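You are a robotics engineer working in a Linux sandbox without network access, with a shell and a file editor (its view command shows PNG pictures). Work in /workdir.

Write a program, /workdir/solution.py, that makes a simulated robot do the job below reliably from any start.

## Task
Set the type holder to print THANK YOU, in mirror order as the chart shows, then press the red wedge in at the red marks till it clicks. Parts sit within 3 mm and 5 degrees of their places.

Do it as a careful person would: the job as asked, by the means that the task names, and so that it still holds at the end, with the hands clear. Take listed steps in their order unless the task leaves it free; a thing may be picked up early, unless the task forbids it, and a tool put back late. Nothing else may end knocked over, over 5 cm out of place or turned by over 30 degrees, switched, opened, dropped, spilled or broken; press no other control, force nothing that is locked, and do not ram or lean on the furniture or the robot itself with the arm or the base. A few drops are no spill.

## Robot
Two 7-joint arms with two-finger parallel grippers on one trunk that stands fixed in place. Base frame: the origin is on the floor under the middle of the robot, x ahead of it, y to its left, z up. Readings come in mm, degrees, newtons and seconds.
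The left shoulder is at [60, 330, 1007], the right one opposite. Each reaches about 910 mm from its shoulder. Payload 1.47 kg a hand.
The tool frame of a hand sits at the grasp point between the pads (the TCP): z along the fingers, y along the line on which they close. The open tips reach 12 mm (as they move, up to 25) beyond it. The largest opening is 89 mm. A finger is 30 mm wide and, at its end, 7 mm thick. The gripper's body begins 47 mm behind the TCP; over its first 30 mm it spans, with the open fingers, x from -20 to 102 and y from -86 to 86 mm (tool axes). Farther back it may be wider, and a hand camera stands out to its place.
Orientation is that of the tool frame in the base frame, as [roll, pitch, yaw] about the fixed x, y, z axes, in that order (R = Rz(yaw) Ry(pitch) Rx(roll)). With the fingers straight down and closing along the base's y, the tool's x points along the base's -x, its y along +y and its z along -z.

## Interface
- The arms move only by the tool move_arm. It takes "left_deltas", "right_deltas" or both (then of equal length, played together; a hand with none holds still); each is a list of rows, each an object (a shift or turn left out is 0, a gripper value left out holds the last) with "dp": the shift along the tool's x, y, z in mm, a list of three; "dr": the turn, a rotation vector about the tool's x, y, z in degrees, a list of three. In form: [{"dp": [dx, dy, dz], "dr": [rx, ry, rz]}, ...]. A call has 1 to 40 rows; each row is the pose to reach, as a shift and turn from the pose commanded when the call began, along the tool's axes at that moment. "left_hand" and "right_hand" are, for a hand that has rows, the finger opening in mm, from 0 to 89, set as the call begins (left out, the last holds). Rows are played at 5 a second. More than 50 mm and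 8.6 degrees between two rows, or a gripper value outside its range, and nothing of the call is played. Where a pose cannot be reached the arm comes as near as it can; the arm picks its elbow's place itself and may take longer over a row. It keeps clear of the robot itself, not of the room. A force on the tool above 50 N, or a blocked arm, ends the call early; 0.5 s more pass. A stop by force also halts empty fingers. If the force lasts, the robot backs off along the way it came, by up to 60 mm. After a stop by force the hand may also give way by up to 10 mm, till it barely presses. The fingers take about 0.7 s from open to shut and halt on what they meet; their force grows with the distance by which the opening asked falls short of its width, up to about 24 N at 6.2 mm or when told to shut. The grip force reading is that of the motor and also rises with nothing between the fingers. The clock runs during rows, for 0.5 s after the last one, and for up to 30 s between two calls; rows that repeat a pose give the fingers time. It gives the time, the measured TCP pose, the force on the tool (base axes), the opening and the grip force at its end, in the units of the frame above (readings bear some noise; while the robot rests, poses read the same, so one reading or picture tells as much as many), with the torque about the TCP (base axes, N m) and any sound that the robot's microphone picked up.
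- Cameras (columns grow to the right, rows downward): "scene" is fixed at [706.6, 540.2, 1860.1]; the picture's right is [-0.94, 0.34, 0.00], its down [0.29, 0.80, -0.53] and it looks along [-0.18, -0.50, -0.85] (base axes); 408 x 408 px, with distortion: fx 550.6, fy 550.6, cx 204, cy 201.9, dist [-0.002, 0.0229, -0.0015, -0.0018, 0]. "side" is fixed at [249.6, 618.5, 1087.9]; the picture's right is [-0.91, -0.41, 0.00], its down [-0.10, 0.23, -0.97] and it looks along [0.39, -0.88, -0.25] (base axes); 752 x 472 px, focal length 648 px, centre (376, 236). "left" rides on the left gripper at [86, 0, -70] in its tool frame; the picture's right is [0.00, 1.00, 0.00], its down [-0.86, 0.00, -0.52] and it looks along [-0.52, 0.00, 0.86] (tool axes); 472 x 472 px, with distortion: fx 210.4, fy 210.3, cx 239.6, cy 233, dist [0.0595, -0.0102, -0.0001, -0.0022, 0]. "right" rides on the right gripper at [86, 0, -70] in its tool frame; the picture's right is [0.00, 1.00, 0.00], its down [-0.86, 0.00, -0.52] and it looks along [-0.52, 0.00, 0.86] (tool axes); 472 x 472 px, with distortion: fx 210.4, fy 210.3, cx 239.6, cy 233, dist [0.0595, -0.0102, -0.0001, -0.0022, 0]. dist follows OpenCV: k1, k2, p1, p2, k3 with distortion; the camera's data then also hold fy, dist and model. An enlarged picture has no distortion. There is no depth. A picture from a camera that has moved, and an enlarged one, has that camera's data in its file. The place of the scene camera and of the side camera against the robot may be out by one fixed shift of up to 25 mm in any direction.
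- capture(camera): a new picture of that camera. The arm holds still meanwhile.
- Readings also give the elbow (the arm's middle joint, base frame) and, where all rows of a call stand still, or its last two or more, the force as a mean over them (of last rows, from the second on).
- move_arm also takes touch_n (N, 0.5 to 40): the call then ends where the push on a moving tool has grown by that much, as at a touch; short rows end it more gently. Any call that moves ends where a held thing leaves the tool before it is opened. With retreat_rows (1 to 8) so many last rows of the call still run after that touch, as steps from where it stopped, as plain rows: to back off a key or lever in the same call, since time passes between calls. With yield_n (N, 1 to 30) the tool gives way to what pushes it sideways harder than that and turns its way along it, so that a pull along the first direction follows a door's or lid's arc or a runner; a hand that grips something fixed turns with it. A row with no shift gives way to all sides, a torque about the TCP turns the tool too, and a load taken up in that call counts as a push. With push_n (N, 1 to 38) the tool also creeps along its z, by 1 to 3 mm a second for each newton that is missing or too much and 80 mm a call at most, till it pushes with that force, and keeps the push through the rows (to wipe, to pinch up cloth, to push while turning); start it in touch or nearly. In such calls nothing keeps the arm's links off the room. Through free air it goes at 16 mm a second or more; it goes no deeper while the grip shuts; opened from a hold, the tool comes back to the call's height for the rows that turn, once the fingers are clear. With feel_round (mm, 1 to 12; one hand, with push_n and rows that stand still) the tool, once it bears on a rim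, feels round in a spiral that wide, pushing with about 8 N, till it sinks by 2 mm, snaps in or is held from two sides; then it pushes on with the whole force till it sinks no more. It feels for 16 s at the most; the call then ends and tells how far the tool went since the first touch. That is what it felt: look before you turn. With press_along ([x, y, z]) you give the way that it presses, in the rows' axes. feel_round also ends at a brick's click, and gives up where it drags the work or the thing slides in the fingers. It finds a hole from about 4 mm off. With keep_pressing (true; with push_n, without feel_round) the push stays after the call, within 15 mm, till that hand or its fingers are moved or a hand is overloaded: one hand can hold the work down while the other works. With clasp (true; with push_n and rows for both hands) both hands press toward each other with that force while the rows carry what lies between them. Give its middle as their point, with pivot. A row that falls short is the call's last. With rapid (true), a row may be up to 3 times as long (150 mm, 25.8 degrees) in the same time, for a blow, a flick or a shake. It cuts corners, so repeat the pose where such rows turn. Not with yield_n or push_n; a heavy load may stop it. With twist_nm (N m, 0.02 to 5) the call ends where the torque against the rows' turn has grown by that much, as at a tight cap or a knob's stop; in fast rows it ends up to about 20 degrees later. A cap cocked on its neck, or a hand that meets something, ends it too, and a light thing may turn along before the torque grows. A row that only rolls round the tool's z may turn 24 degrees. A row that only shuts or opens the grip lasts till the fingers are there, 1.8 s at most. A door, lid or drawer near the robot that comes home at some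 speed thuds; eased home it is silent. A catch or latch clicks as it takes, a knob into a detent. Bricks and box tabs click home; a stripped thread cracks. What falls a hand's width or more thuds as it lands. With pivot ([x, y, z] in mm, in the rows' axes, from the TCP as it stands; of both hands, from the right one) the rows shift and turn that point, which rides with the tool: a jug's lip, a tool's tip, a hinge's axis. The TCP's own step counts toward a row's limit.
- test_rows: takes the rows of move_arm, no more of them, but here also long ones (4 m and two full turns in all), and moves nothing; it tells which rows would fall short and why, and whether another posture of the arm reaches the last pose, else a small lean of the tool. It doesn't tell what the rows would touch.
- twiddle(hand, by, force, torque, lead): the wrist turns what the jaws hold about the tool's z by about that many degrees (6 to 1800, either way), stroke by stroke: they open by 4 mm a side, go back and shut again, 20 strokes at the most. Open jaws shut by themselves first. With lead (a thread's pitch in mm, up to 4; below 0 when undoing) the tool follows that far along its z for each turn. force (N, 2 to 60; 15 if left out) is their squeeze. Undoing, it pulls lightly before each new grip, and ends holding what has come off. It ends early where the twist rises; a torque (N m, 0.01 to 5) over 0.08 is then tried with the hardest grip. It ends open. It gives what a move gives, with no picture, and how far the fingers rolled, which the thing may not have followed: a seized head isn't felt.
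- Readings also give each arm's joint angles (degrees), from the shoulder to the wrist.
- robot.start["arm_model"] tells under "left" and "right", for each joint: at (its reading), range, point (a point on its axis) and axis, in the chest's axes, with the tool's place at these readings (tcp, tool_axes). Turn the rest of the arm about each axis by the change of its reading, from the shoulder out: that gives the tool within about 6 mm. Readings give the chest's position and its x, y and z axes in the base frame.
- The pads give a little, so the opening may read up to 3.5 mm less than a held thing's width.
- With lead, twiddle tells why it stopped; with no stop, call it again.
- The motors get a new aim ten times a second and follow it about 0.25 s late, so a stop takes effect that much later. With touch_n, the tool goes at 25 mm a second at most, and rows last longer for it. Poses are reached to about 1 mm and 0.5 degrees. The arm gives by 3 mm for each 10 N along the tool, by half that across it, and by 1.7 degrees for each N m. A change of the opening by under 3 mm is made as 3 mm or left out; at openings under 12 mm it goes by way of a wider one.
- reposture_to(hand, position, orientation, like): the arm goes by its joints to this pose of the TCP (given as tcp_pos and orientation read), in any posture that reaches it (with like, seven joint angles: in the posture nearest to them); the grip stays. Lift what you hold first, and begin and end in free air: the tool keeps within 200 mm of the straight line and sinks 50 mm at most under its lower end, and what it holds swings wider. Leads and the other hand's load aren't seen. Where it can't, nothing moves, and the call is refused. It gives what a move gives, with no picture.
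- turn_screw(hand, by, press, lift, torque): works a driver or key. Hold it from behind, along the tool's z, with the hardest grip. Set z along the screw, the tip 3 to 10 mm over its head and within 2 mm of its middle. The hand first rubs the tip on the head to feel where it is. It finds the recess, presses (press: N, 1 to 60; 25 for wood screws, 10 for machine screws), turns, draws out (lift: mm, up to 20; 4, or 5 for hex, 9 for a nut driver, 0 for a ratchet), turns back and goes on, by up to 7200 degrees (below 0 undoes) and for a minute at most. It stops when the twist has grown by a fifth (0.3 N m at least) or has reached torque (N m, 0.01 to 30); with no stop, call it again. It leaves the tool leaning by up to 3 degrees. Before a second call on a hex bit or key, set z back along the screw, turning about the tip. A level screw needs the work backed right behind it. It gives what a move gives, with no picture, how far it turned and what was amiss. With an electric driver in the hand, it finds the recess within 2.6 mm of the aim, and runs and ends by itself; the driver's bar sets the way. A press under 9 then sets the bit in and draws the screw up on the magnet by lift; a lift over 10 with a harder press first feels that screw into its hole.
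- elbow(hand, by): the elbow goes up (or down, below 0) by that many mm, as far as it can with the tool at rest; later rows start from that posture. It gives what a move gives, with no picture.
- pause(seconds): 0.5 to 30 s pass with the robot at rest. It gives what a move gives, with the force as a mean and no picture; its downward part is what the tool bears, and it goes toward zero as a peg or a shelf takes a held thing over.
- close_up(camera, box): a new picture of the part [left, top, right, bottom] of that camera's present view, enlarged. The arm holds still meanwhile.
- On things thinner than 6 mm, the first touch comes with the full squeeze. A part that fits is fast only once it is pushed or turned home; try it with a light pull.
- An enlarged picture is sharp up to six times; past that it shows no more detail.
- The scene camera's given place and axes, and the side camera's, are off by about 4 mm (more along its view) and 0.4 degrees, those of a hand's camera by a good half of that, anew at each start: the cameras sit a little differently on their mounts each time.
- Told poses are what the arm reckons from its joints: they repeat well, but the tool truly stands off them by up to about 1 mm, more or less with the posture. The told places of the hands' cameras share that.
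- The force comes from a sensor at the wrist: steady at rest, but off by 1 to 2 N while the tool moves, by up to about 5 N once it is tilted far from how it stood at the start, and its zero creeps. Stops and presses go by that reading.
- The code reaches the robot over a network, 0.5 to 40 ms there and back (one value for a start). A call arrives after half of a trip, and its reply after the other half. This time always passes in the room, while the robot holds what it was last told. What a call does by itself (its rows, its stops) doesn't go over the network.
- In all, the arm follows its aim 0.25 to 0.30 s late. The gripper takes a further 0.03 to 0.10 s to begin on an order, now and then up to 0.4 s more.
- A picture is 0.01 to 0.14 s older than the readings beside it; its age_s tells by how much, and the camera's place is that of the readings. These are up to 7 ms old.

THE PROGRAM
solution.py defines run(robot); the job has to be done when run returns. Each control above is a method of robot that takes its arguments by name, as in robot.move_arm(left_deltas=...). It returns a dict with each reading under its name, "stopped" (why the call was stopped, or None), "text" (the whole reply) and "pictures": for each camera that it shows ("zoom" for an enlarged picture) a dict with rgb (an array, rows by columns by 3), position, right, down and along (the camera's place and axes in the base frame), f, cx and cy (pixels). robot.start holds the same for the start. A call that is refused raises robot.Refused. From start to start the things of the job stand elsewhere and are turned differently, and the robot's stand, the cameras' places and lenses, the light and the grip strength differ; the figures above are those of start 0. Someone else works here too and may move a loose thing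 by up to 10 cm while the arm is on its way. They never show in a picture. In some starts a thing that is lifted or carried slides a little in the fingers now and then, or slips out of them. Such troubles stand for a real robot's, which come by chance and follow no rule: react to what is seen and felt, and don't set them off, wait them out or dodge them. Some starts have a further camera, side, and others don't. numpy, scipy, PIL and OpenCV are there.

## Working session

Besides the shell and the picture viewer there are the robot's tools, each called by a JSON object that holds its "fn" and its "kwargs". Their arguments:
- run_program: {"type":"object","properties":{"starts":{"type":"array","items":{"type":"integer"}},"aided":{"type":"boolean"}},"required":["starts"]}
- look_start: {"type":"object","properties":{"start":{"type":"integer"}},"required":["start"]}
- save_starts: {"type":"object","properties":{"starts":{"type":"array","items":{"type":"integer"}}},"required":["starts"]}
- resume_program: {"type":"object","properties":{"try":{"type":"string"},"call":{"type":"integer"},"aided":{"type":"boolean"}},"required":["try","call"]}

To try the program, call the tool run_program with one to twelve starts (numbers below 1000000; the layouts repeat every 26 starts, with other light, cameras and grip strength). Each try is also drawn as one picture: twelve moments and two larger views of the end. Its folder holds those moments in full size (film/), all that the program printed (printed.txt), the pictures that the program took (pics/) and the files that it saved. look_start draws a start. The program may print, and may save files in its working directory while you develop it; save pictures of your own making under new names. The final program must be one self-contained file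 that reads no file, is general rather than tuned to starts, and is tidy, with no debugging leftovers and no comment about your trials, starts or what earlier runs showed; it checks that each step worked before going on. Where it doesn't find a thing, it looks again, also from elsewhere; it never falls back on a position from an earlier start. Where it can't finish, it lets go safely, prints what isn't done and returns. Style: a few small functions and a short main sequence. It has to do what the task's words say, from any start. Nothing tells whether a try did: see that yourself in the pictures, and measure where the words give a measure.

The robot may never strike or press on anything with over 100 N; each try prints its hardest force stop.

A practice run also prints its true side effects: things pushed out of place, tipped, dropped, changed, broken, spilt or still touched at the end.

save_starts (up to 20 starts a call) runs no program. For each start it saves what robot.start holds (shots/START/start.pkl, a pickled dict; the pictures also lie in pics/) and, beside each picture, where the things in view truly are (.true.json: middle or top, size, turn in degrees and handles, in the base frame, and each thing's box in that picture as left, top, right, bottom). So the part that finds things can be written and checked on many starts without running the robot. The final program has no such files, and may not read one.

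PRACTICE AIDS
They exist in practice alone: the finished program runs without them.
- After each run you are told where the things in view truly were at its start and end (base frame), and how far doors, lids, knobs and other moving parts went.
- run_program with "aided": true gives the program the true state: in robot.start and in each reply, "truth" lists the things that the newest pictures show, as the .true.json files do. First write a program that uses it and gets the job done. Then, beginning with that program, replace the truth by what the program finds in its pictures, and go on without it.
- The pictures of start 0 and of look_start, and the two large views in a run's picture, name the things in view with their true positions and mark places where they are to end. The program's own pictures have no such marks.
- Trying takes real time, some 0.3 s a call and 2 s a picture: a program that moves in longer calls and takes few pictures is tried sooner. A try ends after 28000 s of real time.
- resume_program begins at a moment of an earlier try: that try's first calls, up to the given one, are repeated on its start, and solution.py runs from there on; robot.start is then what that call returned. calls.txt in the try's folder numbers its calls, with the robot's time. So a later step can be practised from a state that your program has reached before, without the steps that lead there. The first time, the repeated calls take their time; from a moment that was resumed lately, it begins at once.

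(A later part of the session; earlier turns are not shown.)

{"fn": "run_program", "kwargs": {"starts": [1,4,14,23,29,41], "aided": true}}

```text
start 1: the program ran to its end; ended at 63 s after 51 calls; force stops 0; side effects: none; picture: runs/008_start1/film.png
truly, at the start (base frame, mm): flower block middle [723.0, -408.0, 762.0], turned -177.0 degrees; letter u block middle [568.0, -42.0, 753.0], turned 12.0 degrees; letter o block middle [798.0, -428.0, 762.0], turned 168.0 degrees; letter y block middle [571.0, 55.0, 753.0], turned -87.0 degrees; heart block middle [730.0, -265.0, 762.0], turned -43.0 degrees; letter k block middle [728.0, -60.0, 762.0], turned 106.0 degrees; letter n block middle [630.0, -109.0, 762.0], turned 92.0 degrees; letter a block middle [629.0, -73.0, 762.0], turned 26.0 degrees; letter h block middle [593.0, -492.0, 753.0], turned -105.0 degrees; letter t block middle [583.0, -160.0, 753.0], turned 7.0 degrees; flower block middle [753.0, -361.0, 762.0], turned -141.0 degrees; red wedge middle [546.0, -300.0, 746.0], turned 146.0 degrees; type holder middle [681.0, -155.0, 761.0], turned -90.0 degrees; cream washer middle [592.0, 210.0, 758.0], turned -90.0 degrees; type board middle [726.0, -155.0, 747.0], turned -90.0 degrees; letter s block middle [696.0, 1.0, 762.0], turned -90.0 degrees
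truly, at the end (base frame, mm): flower block middle [723.0, -408.0, 762.0], turned -177.0 degrees; letter u block middle [568.0, -42.0, 753.0], turned 12.0 degrees; letter o block middle [798.0, -428.0, 762.0], turned 168.0 degrees; letter y block middle [571.0, 55.0, 753.0], turned -87.0 degrees; heart block middle [730.0, -265.0, 762.0], turned -43.0 degrees; letter k block middle [728.0, -60.0, 762.0], turned 106.0 degrees; letter n block middle [630.0, -109.0, 762.0], turned 92.0 degrees; letter a block middle [629.0, -73.0, 762.0], turned 26.0 degrees; letter h block middle [593.0, -492.0, 753.0], turned -105.0 degrees; letter t block middle [583.0, -160.0, 753.0], turned 7.0 degrees; flower block middle [753.0, -361.0, 762.0], turned -141.0 degrees; red wedge middle [546.0, -300.0, 746.0], turned 146.0 degrees; type holder middle [681.0, -155.0, 761.0], turned -90.0 degrees; type board middle [726.0, -155.0, 747.0], turned -90.0 degrees; type chart middle [801.0, -155.0, 790.0], turned -90.0 degrees; letter s block middle [696.0, 1.0, 762.0], turned -90.0 degrees
refused it found no way there; nothing moved
go right [ 644. -306.  853.] err [0.  0.1 0. ] [-0.   0.   0.1] stop None t 30.0 pics [] F [0.1, 0.1, 0.1] w 88.8 [1.8, 28.6, 0.7, 97.6, -0.4, 53.8, -87.5]
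go right [ 644. -306.  853.] err [0.  0.2 0. ] [-0.   0.   0.1] stop None t 31.6 pics [] F [0.0, 0.1, 0.1] w 59.9 [1.8, 28.6, 0.7, 97.6, -0.4, 53.8, -87.5]
go right [ 644. -306.  853.] err [0.  0.2 0. ] [-0.   0.   0.1] stop None t 33.2 pics [] F [0.1, 0.2, 0.0] w 32.1 [1.8, 28.6, 0.7, 97.6, -0.4, 53.8, -87.5]
go right [ 644. -306.  853.] err [0.  0.2 0. ] [-0.   0.   0.1] stop None t 34.8 pics [] F [0.0, 0.2, 0.1] w 0.0 [1.8, 28.6, 0.7, 97.6, -0.4, 53.8, -87.5]
[0, 0, -20] 1 0 err [ 0.1 -0.4  0.8] later [-0.4 -0.5  0.1] [-0.   0.   0.1]
[0, 0, 0] 1 2 err [-0.4 -0.5  0.1] later [-0.4 -0.5  0.1] [-0.   0.   0.1]
[1, 0, 0] 1 0 err [-0.1  0.3  0.1] later [-0.1  0.2  0.2] [-0.   0.   0.1]
[1, 0, 0] 1 0 err [ 0.  -0.2  0.2] later [-0.1 -0.1  0.2] [-0.   0.   0.1]
[0, 0.5, 0] 1 0 err [0.2 0.3 0.3] later [0.2 0.2 0.2] [-0.   0.   0.1]
[0, 0.5, 0] 1 2 err [ 0.2 -0.3  0.2] later [ 0.2 -0.3  0.2] [-0.   0.   0.1]
[0, 0, -10] 10 0 err [ 0.3 -0.1 -0.1] later [ 0.2 -0.1  0.1] [-0.   0.   0.1]
[0, 3, 0] 3 0 err [0.2 0.6 0.1] later [0.2 0.3 0.1] [-0.   0.   0.1]
[0, 0, 30] 1 0 err [ 0.2 -0.2  0.4] later [-0.1 -0.2 -0.1] [-0.   0.   0.1]
[30, 0, 0] 1 3 err [-0.1  0.   0. ] later [-0.1  0.   0. ] [-0.   0.   0.1]
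[0, 0, -30] 3 3 err [0.  0.2 0.3] later [0.  0.2 0.3] [-0.   0.   0.1]
[0, 0, 0] 1 3 err [0.  0.2 0.3] later [0.  0.2 0.3] [-0.   0.   0.1]

start 4: the program ran to its end; ended at 61 s after 51 calls; force stops 0; side effects: none; picture: runs/008_start4/film.png
truly, at the start (base frame, mm): flower block middle [523.0, -302.0, 753.0], turned 12.0 degrees; letter u block middle [519.0, -206.0, 753.0], turned 15.0 degrees; letter o block middle [694.0, -414.0, 753.0], turned 160.0 degrees; letter y block middle [638.0, 86.0, 762.0], turned -72.0 degrees; heart block middle [544.0, -437.0, 753.0], turned -167.0 degrees; letter k block middle [710.0, 135.0, 762.0], turned -90.0 degrees; letter n block middle [687.0, -200.0, 762.0], turned -107.0 degrees; letter a block middle [577.0, 84.0, 762.0], turned -178.0 degrees; letter h block middle [559.0, -286.0, 762.0], turned -175.0 degrees; letter t block middle [779.0, 70.0, 762.0], turned 113.0 degrees; flower block middle [634.0, -430.0, 753.0], turned -101.0 degrees; red wedge middle [561.0, -158.0, 755.0], turned -174.0 degrees; cream washer middle [542.0, 260.0, 758.0], turned -90.0 degrees; letter e block middle [646.0, 147.0, 762.0], turned -90.0 degrees; letter s block middle [646.0, 51.0, 762.0], turned -90.0 degrees; cream washer middle [542.0, 320.0, 758.0], turned -90.0 degrees
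truly, at the end (base frame, mm): flower block middle [523.0, -302.0, 753.0], turned 12.0 degrees; letter u block middle [519.0, -206.0, 753.0], turned 15.0 degrees; letter o block middle [694.0, -414.0, 753.0], turned 160.0 degrees; letter y block middle [638.0, 86.0, 762.0], turned -72.0 degrees; heart block middle [544.0, -437.0, 753.0], turned -167.0 degrees; letter k block middle [710.0, 135.0, 762.0], turned -90.0 degrees; letter n block middle [687.0, -200.0, 762.0], turned -107.0 degrees; letter a block middle [577.0, 84.0, 762.0], turned -178.0 degrees; letter h block middle [559.0, -286.0, 762.0], turned -175.0 degrees; letter t block middle [779.0, 70.0, 762.0], turned 113.0 degrees; flower block middle [634.0, -430.0, 753.0], turned -101.0 degrees; red wedge middle [561.0, -158.0, 755.0], turned -174.0 degrees; type holder middle [631.0, -105.0, 761.0], turned -90.0 degrees; type board middle [676.0, -105.0, 747.0], turned -90.0 degrees; type chart middle [751.0, -105.0, 790.0], turned -90.0 degrees; letter s block middle [646.0, 51.0, 762.0], turned -90.0 degrees
refused it found no way there; nothing moved
go right [ 596. -250.  853.] err [ 0.1  0.  -0.2] [-0.  -0.1 -0.1] stop None t 29.7 pics [] F [-0.2, 0.3, -0.2] w 88.7 [8.3, 21.0, 0.2, 109.2, -0.1, 49.7, -81.3]
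go right [ 596. -250.  853.] err [ 0.   0.  -0.2] [ 0.  -0.1  0.4] stop None t 31.3 pics [] F [-0.1, 0.2, -0.2] w 60.0 [8.2, 21.0, 0.3, 109.2, -0.2, 49.7, -81.8]
go right [ 596. -250.  853.] err [-0.2  0.   0.3] [-0.1  0.3 -0.1] stop None t 32.8 pics [] F [0.0, 0.0, 0.1] w 32.0 [8.3, 21.2, 0.2, 108.8, -0.1, 50.4, -81.4]
go right [ 596. -250.  853.] err [0.  0.  0.2] [-0.  -0.2 -0.1] stop None t 34.4 pics [] F [0.0, -0.2, 0.3] w 0.0 [8.3, 20.9, 0.2, 109.3, -0.2, 49.6, -81.3]
[0, 0, -20] 1 0 err [0.2 0.  0.5] later [-0.2  0.   0.3] [-0.  -0.2 -0.1]
[0, 0, 0] 1 2 err [-0.2  0.   0.3] later [-0.2  0.   0.3] [-0.  -0.2 -0.1]
[1, 0, 0] 1 0 err [-0.1  0.1  0.1] later [-0.1  0.1  0.2] [-0.  -0.2 -0.1]
[1, 0, 0] 1 0 err [-0.4  0.2  0.1] later [-0.4  0.2  0.2] [-0.  -0.2 -0.1]
[0, 0.5, 0] 1 0 err [-0.4 -0.3  0.2] later [-0.4 -0.3  0.2] [-0.  -0.2 -0.1]
[0, 0.5, 0] 1 2 err [-0.4  0.1  0. ] later [-0.4  0.   0. ] [-0.  -0.2 -0.1]
[0, 0, -10] 10 0 err [0.  0.1 0.1] later [0.1 0.1 0.3] [-0.  -0.2 -0.1]
[0, 3, 0] 3 0 err [-0.3  0.3  0. ] later [-0.4  0.1  0. ] [-0.  -0.2 -0.1]
[0, 0, 30] 1 0 err [-0.8 -0.2 -0.7] later [ 0.  -0.1 -0.1] [-0.  -0.2 -0.1]
[30, 0, 0] 1 3 err [-0.2 -0.3  0.1] later [-0.3 -0.3  0.1] [-0.  -0.2 -0.1]
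[0, 0, -30] 3 3 err [-0.3 -0.2  0. ] later [-0.3 -0.2  0.1] [-0.  -0.2 -0.1]
[0, 0, 0] 1 3 err [-0.3 -0.2  0.1] later [-0.3 -0.2  0.1] [-0.  -0.2 -0.1]

start 14: the program ran to its end; ended at 65 s after 51 calls; force stops 0; side effects: none; picture: runs/008_start14/film.png
truly, at the start (base frame, mm): flower block middle [288.0, -510.0, 753.0], turned 125.0 degrees; letter u block middle [579.0, -361.0, 762.0], turned 18.0 degrees; letter o block middle [393.0, -761.0, 762.0], turned 30.0 degrees; letter y block middle [528.0, -303.0, 753.0], turned -26.0 degrees; heart block middle [266.0, -652.0, 762.0], turned 60.0 degrees; letter k block middle [371.0, -495.0, 762.0], turned -154.0 degrees; letter n block middle [388.0, -437.0, 748.0], turned 125.0 degrees; letter a block middle [648.0, -459.0, 762.0], turned -149.0 degrees; letter h block middle [348.0, -785.0, 762.0], turned 0.0 degrees; letter t block middle [426.0, -400.0, 753.0], turned 61.0 degrees; flower block middle [216.0, -653.0, 762.0], turned -20.0 degrees; red wedge middle [328.0, -479.0, 746.0], turned 161.0 degrees; cream washer middle [638.0, -199.0, 758.0], turned -135.0 degrees; cream washer middle [680.0, -157.0, 758.0], turned -135.0 degrees; yellow page middle [718.0, -238.0, 760.0], turned -135.0 degrees; spacer strip middle [762.0, -56.0, 758.0], turned -135.0 degrees
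truly, at the end (base frame, mm): flower block middle [288.0, -510.0, 753.0], turned 125.0 degrees; letter u block middle [579.0, -361.0, 762.0], turned 18.0 degrees; letter o block middle [393.0, -761.0, 762.0], turned 30.0 degrees; letter y block middle [528.0, -303.0, 753.0], turned -26.0 degrees; heart block middle [266.0, -652.0, 762.0], turned 60.0 degrees; letter k block middle [371.0, -495.0, 762.0], turned -154.0 degrees; letter n block middle [388.0, -437.0, 748.0], turned 125.0 degrees; letter a block middle [648.0, -459.0, 762.0], turned -149.0 degrees; letter h block middle [348.0, -785.0, 762.0], turned 0.0 degrees; letter t block middle [426.0, -400.0, 753.0], turned 61.0 degrees; flower block middle [216.0, -653.0, 762.0], turned -20.0 degrees; red wedge middle [328.0, -479.0, 746.0], turned 161.0 degrees; type holder middle [443.0, -520.0, 761.0], turned -135.0 degrees; type board middle [475.0, -552.0, 747.0], turned -135.0 degrees; type chart middle [528.0, -605.0, 790.0], turned -135.0 degrees; letter s block middle [564.0, -421.0, 762.0], turned -135.0 degrees
stopped (right hand): the arm was blocked (hand on something outside); the commanded pose is now the measured one
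go right [ 315.8 -603.6  853. ] err [ 0.21  0.54 -0.3 ] [-0.   -0.14 -0.1 ] stop None t 33.1 pics [] F [-0.1, -0.2, -0.3] w 88.7 [-45.6, -7.6, -1.3, 146.1, -0.2, 41.5, -91.7]
go right [ 315.8 -603.6  853. ] err [ 0.21  0.54 -0.3 ] [-0.   -0.14 -0.1 ] stop None t 34.7 pics [] F [-0.2, -0.2, -0.4] w 60.1 [-45.6, -7.6, -1.3, 146.1, -0.2, 41.5, -91.7]
go right [ 315.8 -603.6  853. ] err [ 0.21 -0.76  0.5 ] [-0.21  0.35 -0.1 ] stop None t 36.2 pics [] F [-0.3, 0.1, -0.1] w 31.9 [-45.6, -7.5, -1.2, 145.8, -0.9, 41.8, -91.1]
go right [ 315.8 -603.6  853. ] err [-0.39 -0.16 -0.8 ] [0.21 0.07 0.2 ] stop None t 37.8 pics [] F [-0.2, -0.1, -0.1] w 0.0 [-45.6, -7.4, -1.5, 145.9, -0.1, 41.7, -92.1]
[0, 0, -20] 1 0 err [-0.09 -0.06 -0.3 ] later [-0.19  0.04 -0.1 ] [0.21 0.07 0.2 ]
[0, 0, 0] 1 2 err [-0.19  0.04 -0.1 ] later [-0.19  0.04 -0.1 ] [0.21 0.07 0.2 ]
[1, 0, 0] 1 0 err [ 0.21 -0.26  0.  ] later [ 0.01 -0.26  0.  ] [0.21 0.07 0.2 ]
[1, 0, 0] 1 0 err [-0.09  0.44 -0.2 ] later [-0.19  0.34 -0.2 ] [0.21 0.07 0.2 ]
[0, 0.5, 0] 1 0 err [-0.19 -0.16 -0.2 ] later [-0.19 -0.16 -0.2 ] [0.21 0.07 0.2 ]
[0, 0.5, 0] 1 2 err [ 0.31  0.94 -0.3 ] later [ 0.31  0.84 -0.3 ] [0.21 0.07 0.2 ]
[0, 0, -10] 10 0 err [ 0.21  0.24 -0.2 ] later [ 0.21  0.14 -0.1 ] [0.21 0.07 0.2 ]
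[0, 3, 0] 3 0 err [-0.09 -0.06 -0.1 ] later [-0.19 -0.16 -0.1 ] [0.21 0.07 0.2 ]
[0, 0, 30] 1 0 err [ 0.11 -0.06  0.7 ] later [ 0.11 -0.26  0.4 ] [0.21 0.07 0.2 ]
[30, 0, 0] 1 3 err [-0.29 -0.16 -0.1 ] later [-0.29 -0.16  0.  ] [0.21 0.07 0.1 ]
[0, 0, -30] 3 3 err [ 0.01  0.14 -0.1 ] later [0.01 0.04 0.  ] [0.21 0.07 0.2 ]
[0, 0, 0] 1 3 err [0.01 0.04 0.  ] later [0.01 0.04 0.  ] [0.21 0.07 0.2 ]

start 23: the program ran to its end; ended at 61 s after 51 calls; force stops 0; side effects: none; picture: runs/008_start23/film.png
truly, at the start (base frame, mm): flower block middle [612.0, -410.0, 762.0], turned -61.0 degrees; letter u block middle [731.0, -244.0, 762.0], turned 59.0 degrees; letter o block middle [627.0, -270.0, 762.0], turned 131.0 degrees; letter y block middle [574.0, -57.0, 753.0], turned 110.0 degrees; heart block middle [606.0, -218.0, 762.0], turned -98.0 degrees; letter k block middle [626.0, -34.0, 762.0], turned -27.0 degrees; letter n block middle [734.0, -467.0, 751.0], turned 151.0 degrees; letter a block middle [627.0, -108.0, 762.0], turned 138.0 degrees; letter h block middle [807.0, -366.0, 762.0], turned -15.0 degrees; letter t block middle [576.0, 36.0, 753.0], turned -124.0 degrees; flower block middle [614.0, -149.0, 762.0], turned 57.0 degrees; red wedge middle [708.0, -364.0, 755.0], turned 104.0 degrees; cream washer middle [592.0, 210.0, 758.0], turned -90.0 degrees; cream washer middle [592.0, 270.0, 758.0], turned -90.0 degrees; letter e block middle [696.0, 97.0, 762.0], turned -90.0 degrees; letter s block middle [696.0, 1.0, 762.0], turned -90.0 degrees
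truly, at the end (base frame, mm): flower block middle [612.0, -410.0, 762.0], turned -61.0 degrees; letter u block middle [731.0, -244.0, 762.0], turned 59.0 degrees; letter o block middle [627.0, -270.0, 762.0], turned 131.0 degrees; letter y block middle [574.0, -57.0, 753.0], turned 110.0 degrees; heart block middle [606.0, -218.0, 762.0], turned -98.0 degrees; letter k block middle [626.0, -34.0, 762.0], turned -27.0 degrees; letter n block middle [734.0, -467.0, 751.0], turned 151.0 degrees; letter a block middle [627.0, -108.0, 762.0], turned 138.0 degrees; letter h block middle [807.0, -366.0, 762.0], turned -15.0 degrees; letter t block middle [576.0, 36.0, 753.0], turned -124.0 degrees; flower block middle [614.0, -149.0, 762.0], turned 57.0 degrees; red wedge middle [708.0, -364.0, 755.0], turned 104.0 degrees; type holder middle [681.0, -155.0, 761.0], turned -90.0 degrees; type board middle [726.0, -155.0, 747.0], turned -90.0 degrees; type chart middle [801.0, -155.0, 790.0], turned -90.0 degrees; letter s block middle [696.0, 1.0, 762.0], turned -90.0 degrees
refused it found no way there; nothing moved
go right [ 652. -298.  853.] err [-0.1 -0.2  0. ] [ 0.1 -0.1  0.1] stop None t 29.4 pics [] F [0.1, 0.1, 0.3] w 88.9 [2.4, 30.0, 0.8, 95.3, -0.4, 54.6, -86.7]
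go right [ 652. -298.  853.] err [ 0.2  0.5 -0.2] [-0.2  0.3  0.1] stop None t 30.9 pics [] F [-0.1, 0.2, 0.1] w 60.1 [2.6, 30.4, 0.7, 94.6, -0.7, 55.3, -86.5]
go right [ 652. -298.  853.] err [ 0.1  0.4 -0.2] [ 0.1 -0.1  0.1] stop None t 32.5 pics [] F [0.2, 0.3, -0.1] w 32.0 [2.4, 30.1, 0.8, 95.2, -0.4, 54.6, -86.7]
go right [ 652. -298.  853.] err [ 0.1  0.4 -0.2] [ 0.1 -0.1  0.1] stop None t 34.0 pics [] F [0.2, 0.3, 0.2] w 0.0 [2.4, 30.1, 0.8, 95.2, -0.4, 54.6, -86.7]
[0, 0, -20] 1 0 err [-0.1  0.3 -0.6] later [ 0.   0.3 -0.3] [ 0.1 -0.1  0.1]
[0, 0, 0] 1 2 err [ 0.   0.3 -0.4] later [ 0.   0.3 -0.4] [ 0.1 -0.1  0.1]
[1, 0, 0] 1 0 err [ 0.5  0.  -0.1] later [0.4 0.1 0. ] [ 0.1 -0.1  0.1]
[1, 0, 0] 1 0 err [-0.6  0.1 -0.1] later [-0.6  0.1 -0.1] [ 0.1 -0.1  0.1]
[0, 0.5, 0] 1 0 err [ 0.1  0.4 -0.4] later [ 0.1  0.3 -0.3] [ 0.1 -0.1  0.1]
[0, 0.5, 0] 1 2 err [ 0.1 -0.2 -0.3] later [ 0.1 -0.2 -0.3] [ 0.1 -0.1  0.1]
[0, 0, -10] 10 0 err [-0.1  0.2  0.1] later [0.1 0.2 0.3] [ 0.1 -0.1  0.1]
[0, 3, 0] 3 0 err [-0.2 -0.4 -0.3] later [-0.1 -0.4 -0.2] [ 0.1 -0.1  0.1]
[0, 0, 30] 1 0 err [0.5 0.1 1. ] later [-0.5  0.1  0.1] [ 0.1 -0.1  0.1]
[30, 0, 0] 1 3 err [-0.6  0.  -0.1] later [-0.6  0.   0. ] [ 0.1 -0.1 -0. ]
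[0, 0, -30] 3 3 err [-0.5  0.2  0.1] later [-0.5  0.2  0.2] [ 0.1 -0.1  0.1]
[0, 0, 0] 1 3 err [-0.5  0.2  0.2] later [-0.5  0.2  0.2] [ 0.1 -0.1  0.1]

start 29: the program ran to its end; ended at 62 s after 51 calls; force stops 0; side effects: none; picture: runs/008_start29/film.png
truly, at the start (base frame, mm): flower block middle [641.0, -487.0, 753.0], turned -166.0 degrees; letter u block middle [525.0, 109.0, 753.0], turned -138.0 degrees; letter o block middle [576.0, -104.0, 762.0], turned -35.0 degrees; letter y block middle [777.0, 3.0, 762.0], turned -105.0 degrees; heart block middle [533.0, -307.0, 748.0], turned -70.0 degrees; letter k block middle [537.0, -161.0, 753.0], turned -98.0 degrees; letter n block middle [526.0, -425.0, 753.0], turned 103.0 degrees; letter a block middle [687.0, 81.0, 762.0], turned -112.0 degrees; letter h block middle [770.0, -365.0, 762.0], turned -105.0 degrees; letter t block middle [559.0, 20.0, 762.0], turned -159.0 degrees; flower block middle [699.0, -424.0, 762.0], turned 12.0 degrees; red wedge middle [580.0, -249.0, 755.0], turned -176.0 degrees; letter s block middle [646.0, 1.0, 762.0], turned -90.0 degrees; letter e block middle [646.0, 97.0, 762.0], turned -90.0 degrees; type holder middle [631.0, -155.0, 761.0], turned -90.0 degrees; cream washer middle [542.0, 210.0, 758.0], turned -90.0 degrees
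truly, at the end (base frame, mm): flower block middle [641.0, -487.0, 753.0], turned -166.0 degrees; letter u block middle [525.0, 109.0, 753.0], turned -138.0 degrees; letter o block middle [576.0, -104.0, 762.0], turned -35.0 degrees; letter y block middle [777.0, 3.0, 762.0], turned -105.0 degrees; heart block middle [533.0, -307.0, 748.0], turned -70.0 degrees; letter k block middle [537.0, -161.0, 753.0], turned -98.0 degrees; letter n block middle [526.0, -425.0, 753.0], turned 103.0 degrees; letter a block middle [687.0, 81.0, 762.0], turned -112.0 degrees; letter h block middle [770.0, -365.0, 762.0], turned -105.0 degrees; letter t block middle [559.0, 20.0, 762.0], turned -159.0 degrees; flower block middle [699.0, -424.0, 762.0], turned 12.0 degrees; red wedge middle [580.0, -249.0, 755.0], turned -176.0 degrees; type holder middle [631.0, -155.0, 761.0], turned -90.0 degrees; type board middle [676.0, -155.0, 747.0], turned -90.0 degrees; type chart middle [751.0, -155.0, 790.0], turned -90.0 degrees; letter s block middle [646.0, 1.0, 762.0], turned -90.0 degrees
refused it found no way there; nothing moved
go right [ 588. -282.  853.] err [ 0.5 -0.1 -0.1] [-0.  -0.1  0. ] stop None t 29.7 pics [] F [0.3, 0.2, 0.1] w 88.8 [4.7, 19.1, 0.5, 112.1, -0.3, 48.7, -84.7]
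go right [ 588. -282.  853.] err [-0.5 -0.3  0.1] [-0.  -0.1  0. ] stop None t 31.3 pics [] F [0.4, 0.1, 0.0] w 60.0 [4.7, 18.9, 0.5, 112.4, -0.3, 48.6, -84.7]
go right [ 588. -282.  853.] err [ 0.1  0.5 -0.2] [-0.1  0.4 -0. ] stop None t 32.9 pics [] F [0.1, 0.0, -0.2] w 32.0 [4.7, 19.3, 0.6, 111.6, -0.3, 49.5, -84.6]
go right [ 588. -282.  853.] err [ 0.   0.5 -0.2] [-0.  -0.1  0. ] stop None t 34.5 pics [] F [0.2, 0.3, -0.5] w 0.0 [4.7, 19.0, 0.6, 112.2, -0.3, 48.7, -84.6]
[0, 0, -20] 1 0 err [-0.2  0.3  0.4] later [-0.3  0.3  0.2] [-0.  -0.1  0. ]
[0, 0, 0] 1 2 err [-0.3  0.3  0.2] later [-0.3  0.3  0.2] [-0.  -0.1  0. ]
[1, 0, 0] 1 0 err [-0.3  0.4  0.1] later [-0.3  0.4  0.2] [-0.  -0.1  0. ]
[1, 0, 0] 1 0 err [-0.2  0.5  0.1] later [-0.2  0.5  0.2] [-0.  -0.1  0. ]
[0, 0.5, 0] 1 0 err [-0.2  0.   0.1] later [-0.2  0.   0.1] [-0.  -0.1  0. ]
[0, 0.5, 0] 1 2 err [-0.2 -0.5  0.1] later [-0.2 -0.5  0.1] [-0.  -0.1  0. ]
[0, 0, -10] 10 0 err [-0.1 -0.2  0. ] later [-0.1 -0.2  0.1] [-0.  -0.1  0. ]
[0, 3, 0] 3 0 err [-0.4  0.   0.1] later [-0.4 -0.2  0.1] [-0.  -0.1  0. ]
[0, 0, 30] 1 0 err [-0.6 -0.3 -0.5] later [-0.2 -0.3 -0.2] [-0.  -0.1  0. ]
[30, 0, 0] 1 3 err [-0.2  0.  -0.2] later [-0.2  0.  -0.1] [ 0.  -0.1  0.1]
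[0, 0, -30] 3 3 err [-0.2  0.1  0. ] later [-0.2  0.2  0. ] [-0.  -0.1  0. ]
[0, 0, 0] 1 3 err [-0.2  0.1  0. ] later [-0.2  0.1  0. ] [-0.  -0.1  0. ]

start 41: the program ran to its end; ended at 58 s after 51 calls; force stops 0; side effects: none; picture: runs/008_start41/film.png
truly, at the start (base frame, mm): flower block middle [607.0, -463.0, 762.0], turned 158.0 degrees; letter u block middle [533.0, -359.0, 748.0], turned -137.0 degrees; letter o block middle [517.0, -244.0, 753.0], turned 80.0 degrees; letter y block middle [515.0, 18.0, 753.0], turned -97.0 degrees; heart block middle [663.0, -471.0, 762.0], turned -127.0 degrees; letter k block middle [678.0, -224.0, 762.0], turned 77.0 degrees; letter n block middle [509.0, -296.0, 753.0], turned -2.0 degrees; letter a block middle [772.0, -50.0, 762.0], turned -143.0 degrees; letter h block middle [680.0, -290.0, 762.0], turned -49.0 degrees; letter t block middle [575.0, 98.0, 754.0], turned 7.0 degrees; flower block middle [520.0, -486.0, 753.0], turned -144.0 degrees; red wedge middle [716.0, -449.0, 755.0], turned -109.0 degrees; cream washer middle [542.0, 160.0, 758.0], turned -90.0 degrees; letter e block middle [646.0, 47.0, 762.0], turned -90.0 degrees; letter s block middle [646.0, -49.0, 762.0], turned -90.0 degrees; cream washer middle [542.0, 220.0, 758.0], turned -90.0 degrees
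truly, at the end (base frame, mm): flower block middle [607.0, -463.0, 762.0], turned 158.0 degrees; letter u block middle [533.0, -359.0, 748.0], turned -137.0 degrees; letter o block middle [517.0, -244.0, 753.0], turned 80.0 degrees; letter y block middle [515.0, 18.0, 753.0], turned -97.0 degrees; heart block middle [663.0, -471.0, 762.0], turned -127.0 degrees; letter k block middle [678.0, -224.0, 762.0], turned 77.0 degrees; letter n block middle [509.0, -296.0, 753.0], turned -2.0 degrees; letter a block middle [772.0, -50.0, 762.0], turned -143.0 degrees; letter h block middle [680.0, -290.0, 762.0], turned -49.0 degrees; letter t block middle [575.0, 98.0, 754.0], turned 7.0 degrees; flower block middle [520.0, -486.0, 753.0], turned -144.0 degrees; red wedge middle [716.0, -449.0, 755.0], turned -109.0 degrees; type holder middle [631.0, -205.0, 761.0], turned -90.0 degrees; type board middle [676.0, -205.0, 747.0], turned -90.0 degrees; type chart middle [751.0, -205.0, 790.0], turned -90.0 degrees; letter s block middle [646.0, -49.0, 762.0], turned -90.0 degrees
refused it found no way there; nothing moved
go right [ 584. -342.  853.] err [-0.6  0.8  0.1] [ 0.  -0.   0.1] stop None t 26.4 pics [] F [0.0, -0.3, 0.1] w 88.8 [-0.6, 18.0, -0.7, 113.7, 0.3, 48.3, -91.6]
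go right [ 584. -342.  853.] err [ 0.4 -0.5 -0.2] [ 0.  -0.   0.1] stop None t 28.0 pics [] F [-0.1, 0.1, 0.1] w 60.0 [-0.7, 18.1, -0.7, 113.5, 0.3, 48.4, -91.7]
go right [ 584. -342.  853.] err [ 0.4 -0.5 -0.2] [ 0.  -0.   0.1] stop None t 29.6 pics [] F [0.1, 0.1, 0.1] w 32.0 [-0.7, 18.1, -0.7, 113.5, 0.3, 48.4, -91.7]
go right [ 584. -342.  853.] err [-0.4  0.6  0.9] [ 0.  -0.   0.1] stop None t 31.2 pics [] F [0.0, 0.1, -0.1] w 0.0 [-0.6, 17.9, -0.7, 113.7, 0.3, 48.5, -91.6]
[0, 0, -20] 1 0 err [ 0.  -0.1  0.3] later [-0.2 -0.2  0.1] [ 0.  -0.   0.1]
[0, 0, 0] 1 2 err [-0.2 -0.2  0.2] later [-0.2 -0.2  0.2] [ 0.  -0.   0.1]
[1, 0, 0] 1 0 err [ 0.  -0.4  0.2] later [-0.1 -0.4  0.1] [ 0.  -0.   0.1]
[1, 0, 0] 1 0 err [ 0.3 -0.4  0.3] later [ 0.1 -0.3  0.1] [ 0.  -0.   0.1]
[0, 0.5, 0] 1 0 err [-0.2  0.2  0.1] later [-0.2  0.1  0. ] [ 0.  -0.   0.1]
[0, 0.5, 0] 1 2 err [-0.2 -0.5  0. ] later [-0.2 -0.4  0. ] [ 0.  -0.   0.1]
[0, 0, -10] 10 0 err [ 0.3 -0.6 -0.5] later [ 0.4 -0.6 -0.3] [ 0.  -0.   0.1]
[0, 3, 0] 3 0 err [-0.4  0.2 -0.4] later [-0.3  0.  -0.5] [ 0.  -0.   0.1]
[0, 0, 30] 1 0 err [-0.6  0.  -0.1] later [-0.2  0.   0.2] [ 0.  -0.   0.1]
[30, 0, 0] 1 3 err [-0.4  0.  -0.4] later [-0.4 -0.1 -0.4] [ 0.  -0.   0.1]
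[0, 0, -30] 3 3 err [ 0.2 -0.4  0.3] later [ 0.3 -0.4  0.4] [ 0.  -0.   0.1]
[0, 0, 0] 1 3 err [ 0.3 -0.4  0.3] later [ 0.3 -0.4  0.3] [ 0.  -0.   0.1]
```

```bash
cd /workdir; ls runs; tail -14 runs/008_start1/printed.txt
```

```text
003_start0
004_start0
005_start0
006_start0
007_start0
008_start1
008_start14
008_start23
008_start29
008_start4
008_start41
go right [ 644. -306.  853.] err [0.  0.2 0. ] [-0.   0.   0.1] stop None t 33.2 pics [] F [0.1, 0.2, 0.0] w 32.1 [1.8, 28.6, 0.7, 97.6, -0.4, 53.8, -87.5]
go right [ 644. -306.  853.] err [0.  0.2 0. ] [-0.   0.   0.1] stop None t 34.8 pics [] F [0.0, 0.2, 0.1] w 0.0 [1.8, 28.6, 0.7, 97.6, -0.4, 53.8, -87.5]
[0, 0, -20] 1 0 err [ 0.1 -0.4  0.8] later [-0.4 -0.5  0.1] [-0.   0.   0.1]
[0, 0, 0] 1 2 err [-0.4 -0.5  0.1] later [-0.4 -0.5  0.1] [-0.   0.   0.1]
[1, 0, 0] 1 0 err [-0.1  0.3  0.1] later [-0.1  0.2  0.2] [-0.   0.   0.1]
[1, 0, 0] 1 0 err [ 0.  -0.2  0.2] later [-0.1 -0.1  0.2] [-0.   0.   0.1]
[0, 0.5, 0] 1 0 err [0.2 0.3 0.3] later [0.2 0.2 0.2] [-0.   0.   0.1]
[0, 0.5, 0] 1 2 err [ 0.2 -0.3  0.2] later [ 0.2 -0.3  0.2] [-0.   0.   0.1]
[0, 0, -10] 10 0 err [ 0.3 -0.1 -0.1] later [ 0.2 -0.1  0.1] [-0.   0.   0.1]
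[0, 3, 0] 3 0 err [0.2 0.6 0.1] later [0.2 0.3 0.1] [-0.   0.   0.1]
[0, 0, 30] 1 0 err [ 0.2 -0.2  0.4] later [-0.1 -0.2 -0.1] [-0.   0.   0.1]
[30, 0, 0] 1 3 err [-0.1  0.   0. ] later [-0.1  0.   0. ] [-0.   0.   0.1]
[0, 0, -30] 3 3 err [0.  0.2 0.3] later [0.  0.2 0.3] [-0.   0.   0.1]
[0, 0, 0] 1 3 err [0.  0.2 0.3] later [0.  0.2 0.3] [-0.   0.   0.1]
```

```bash
cd /workdir; ls; ls dev runs v | head -120; cat dev/base.py dev/kin.py dev/util.py
```

```text
dev
pics
runs
shots
solution.py
start0
v
dev:
base.py
e1.py
e2.py
e3.py
e4.py
e5.py
kin.py
m.py
mont.py
summ.py
truth.py
util.py

runs:
003_start0
004_start0
005_start0
006_start0
007_start0
008_start1
008_start14
008_start23
008_start29
008_start4
008_start41

v:
a.png
b.png
scene0.png
scene1.png
scene2.png
summ.txt
import numpy as np, cv2, pickle
from scipy.spatial.transform import Rotation as Rot

def pose_of(r, h):
    return np.array(r[h+'_tcp_pos'],float), Rot.from_euler('xyz', r[h+'_orientation'], degrees=True).as_matrix()
def Rz(a): return Rot.from_euler('z',a,degrees=True).as_matrix()
def Ry(a): return Rot.from_euler('y',a,degrees=True).as_matrix()
def Rx(a): return Rot.from_euler('x',a,degrees=True).as_matrix()
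DOWN=np.diag([-1.,1,-1])
class Bot:
    def __init__(s,robot):
        s.robot=robot; s.r=robot.start
    def pose(s,h): return pose_of(s.r,h)
    def rows(s,h,p,R,step=45,turn=8):
        p0,R0=s.pose(h)
        dp=R0.T@(np.array(p,float)-p0); dr=Rot.from_matrix(R0.T@R).as_rotvec(degrees=True)
        n=int(max(1,np.ceil(np.linalg.norm(dp)/step),np.ceil(np.linalg.norm(dr)/turn)))
        return [dict(dp=list(map(float,dp*i/n)),dr=list(map(float,dr*i/n))) for i in range(1,n+1)]
    def go(s,h,p,R,grip=None,step=45,turn=8,hold=0,**kw):
        rows=s.rows(h,p,R,step,turn); rows+= [rows[-1]]*hold
        a={h+'_deltas':rows}
        if grip is not None: a[h+'_hand']=grip
        s.r=s.robot.move_arm(**a,**kw)
        q,Q=s.pose(h)
        print('go',h,np.round(p,1),'err',np.round(q-p,2),np.round(Rot.from_matrix(Q@R.T).as_rotvec(degrees=True),2),'stop',s.r['stopped'],'t',s.r['time'],'pics',list(s.r.get('pictures',{})),'F',s.r[h+'_contact_force'],'w',s.r[h+'_grip_width'],s.r[h+'_joint angles'])
        return s.r
def proj(c,P):
    d=np.array(P,float)-c['position']
    x=d@c['right']/(d@c['along']); y=d@c['down']/(d@c['along'])
    k=c.get('dist')
    if k is not None:
        r2=x*x+y*y; g=1+k[0]*r2+k[1]*r2*r2
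        x,y=x*g+2*k[2]*x*y+k[3]*(r2+2*x*x), y*g+k[2]*(r2+2*y*y)+2*k[3]*x*y
    return np.array([c['cx']+c['f']*x,c['cy']+c.get('fy',c['f'])*y])
CAM=np.array([86.,0,-70])
def cam_of(r,h):
    p,R=pose_of(r,h)
    return dict(position=p+R@CAM,right=R@np.array([0,1.,0]),down=R@np.array([-0.856,0,-0.517]),along=R@np.array([-0.517,0,0.856]),f=210.4,cx=239.6,cy=233.)
def zoom(b,h,P,half,cam=None):
    c=cam or cam_of(b.r,h)
    u=proj(c,P); W=472 if cam is None else cam['rgb'].shape[1]; H=472 if cam is None else cam['rgb'].shape[0]
    u=np.clip(u,half,[W-half,H-half])
    return b.robot.close_up(camera=h,box=[int(u[0]-half),int(u[1]-half),int(u[0]+half),int(u[1]+half)])['pictures']['zoom']
def aim(P,R,d,dirn=(-0.3,0,0.954)):
    "tcp such that P lies at distance d from camera along dirn (tool axes)"
    return np.array(P,float)-R@(CAM+d*np.array(dirn))
class Arm:
    def __init__(s,start,h):
        m=start['arm_model'][h]; C=np.array(start['chest axes']).T; c=np.array(start['chest position'])
        s.at=np.array(m['at']); s.range=np.array(m['range']); s.point=np.array(m['point'])@C.T+c; s.axis=np.array(m['axis'])@C.T
        s.tcp=C@m['tcp']+c; s.R0=C@np.array(m['tool_axes']).T
    def fk(s,q):
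        R=np.eye(3); t=np.zeros(3); P=[];A=[];Rs=[]
        for p,a,d in zip(s.point,s.axis,np.radians(q-s.at)):
            P.append(R@p+t); A.append(R@a)
            Q=cv2.Rodrigues(a*d/np.linalg.norm(a))[0]; t=t+R@(p-Q@p); R=R@Q; Rs.append(R)
        return R@s.tcp+t,R@s.R0,np.array(P),np.array(A)
    def ik(s,p,R,q0,j3=0):
        q=np.array(q0,float); q[2]=j3; idx=[0,1,3,4,5,6]
        for i in range(60):
            t,Q,P,A=s.fk(q)
            e=np.r_[(p-t)/300,cv2.Rodrigues(R@Q.T)[0].ravel()]
            if np.linalg.norm(e)<1e-4: break
            J=np.vstack([np.cross(A,t-P).T/300,A.T])[:,idx]
            d=np.linalg.solve(J.T@J+1e-3*np.eye(6),J.T@e); d*=min(1,0.4/np.abs(d).max())
            q[idx]+=np.degrees(d)
        q[6]=(q[6]+180)%360-180
        return q,np.linalg.norm(e)*300
import json,cv2,numpy as np,pickle
from scipy.spatial.transform import Rotation as Rot
np.set_printoptions(precision=2,suppress=True,linewidth=160)
def loadpic(path):
    c=json.load(open(path+'.json'))
    c={k:(np.array(v,float) if isinstance(v,list) else v) for k,v in c.items()}
    c['rgb']=cv2.imread(path+'.png')[...,::-1].copy(); return c
def project(c,P):
    d=np.asarray(P,float)-c['position']; w=d@c['along']
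    x=d@c['right']/w; y=d@c['down']/w
    k=c.get('dist')
    if k is not None:
        r2=x*x+y*y; g=1+k[0]*r2+k[1]*r2*r2
        x,y=x*g+2*k[2]*x*y+k[3]*(r2+2*x*x), y*g+k[2]*(r2+2*y*y)+2*k[3]*x*y
    return np.stack([c['cx']+c['f']*x,c['cy']+c.get('fy',c['f'])*y],-1)
def rectify(c,o,ax,ay,xr,yr,k,grid=None):
    xs=np.arange(xr[0],xr[1],1/k); ys=np.arange(yr[0],yr[1],1/k)
    P=np.array(o)+xs[None,:,None]*np.array(ax)+ys[:,None,None]*np.array(ay)
    u=project(c,P).astype(np.float32)
    im=cv2.remap(c['rgb'],u[...,0],u[...,1],cv2.INTER_CUBIC)[...,::-1].copy()
    if grid:
        ov=im.copy()
        for x in range(int(np.ceil(xr[0]/grid)*grid),int(xr[1]),grid):
            cv2.line(ov,(int(round((x-xr[0])*k)),0),(int(round((x-xr[0])*k)),im.shape[0]),(0,255,0),1); cv2.putText(im,str(x),(int((x-xr[0])*k)+2,10),0,0.35,(255,0,0),1)
        for y in range(int(np.ceil(yr[0]/grid)*grid),int(yr[1]),grid):
            cv2.line(ov,(0,int(round((y-yr[0])*k))),(im.shape[1],int(round((y-yr[0])*k))),(0,255,0),1); cv2.putText(im,str(y),(0,int((y-yr[0])*k)-2),0,0.35,(255,0,0),1)
        im=cv2.addWeighted(im,0.7,ov,0.3,0)
    return im
def ray(c,u,v):
    K=np.array([[c['f'],0,c['cx']],[0,c.get('fy',c['f']),c['cy']],[0,0,1]]); d=c.get('dist')
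    x=cv2.undistortPoints(np.array([[[u,v]]],float),K,None if d is None else np.array(d,float)).ravel()
    return np.array(c['right'])*x[0]+np.array(c['down'])*x[1]+np.array(c['along'])
def hit(c,u,v,z):
    r=ray(c,u,v); p=np.array(c['position']); return p+r*(z-p[2])/r[2]
def tri(*obs):
    A=np.zeros((3,3));b=np.zeros(3)
    for c,u,v in obs:
        r=ray(c,u,v); r/=np.linalg.norm(r); M=np.eye(3)-np.outer(r,r); A+=M; b+=M@c['position']
    return np.linalg.solve(A,b)
```

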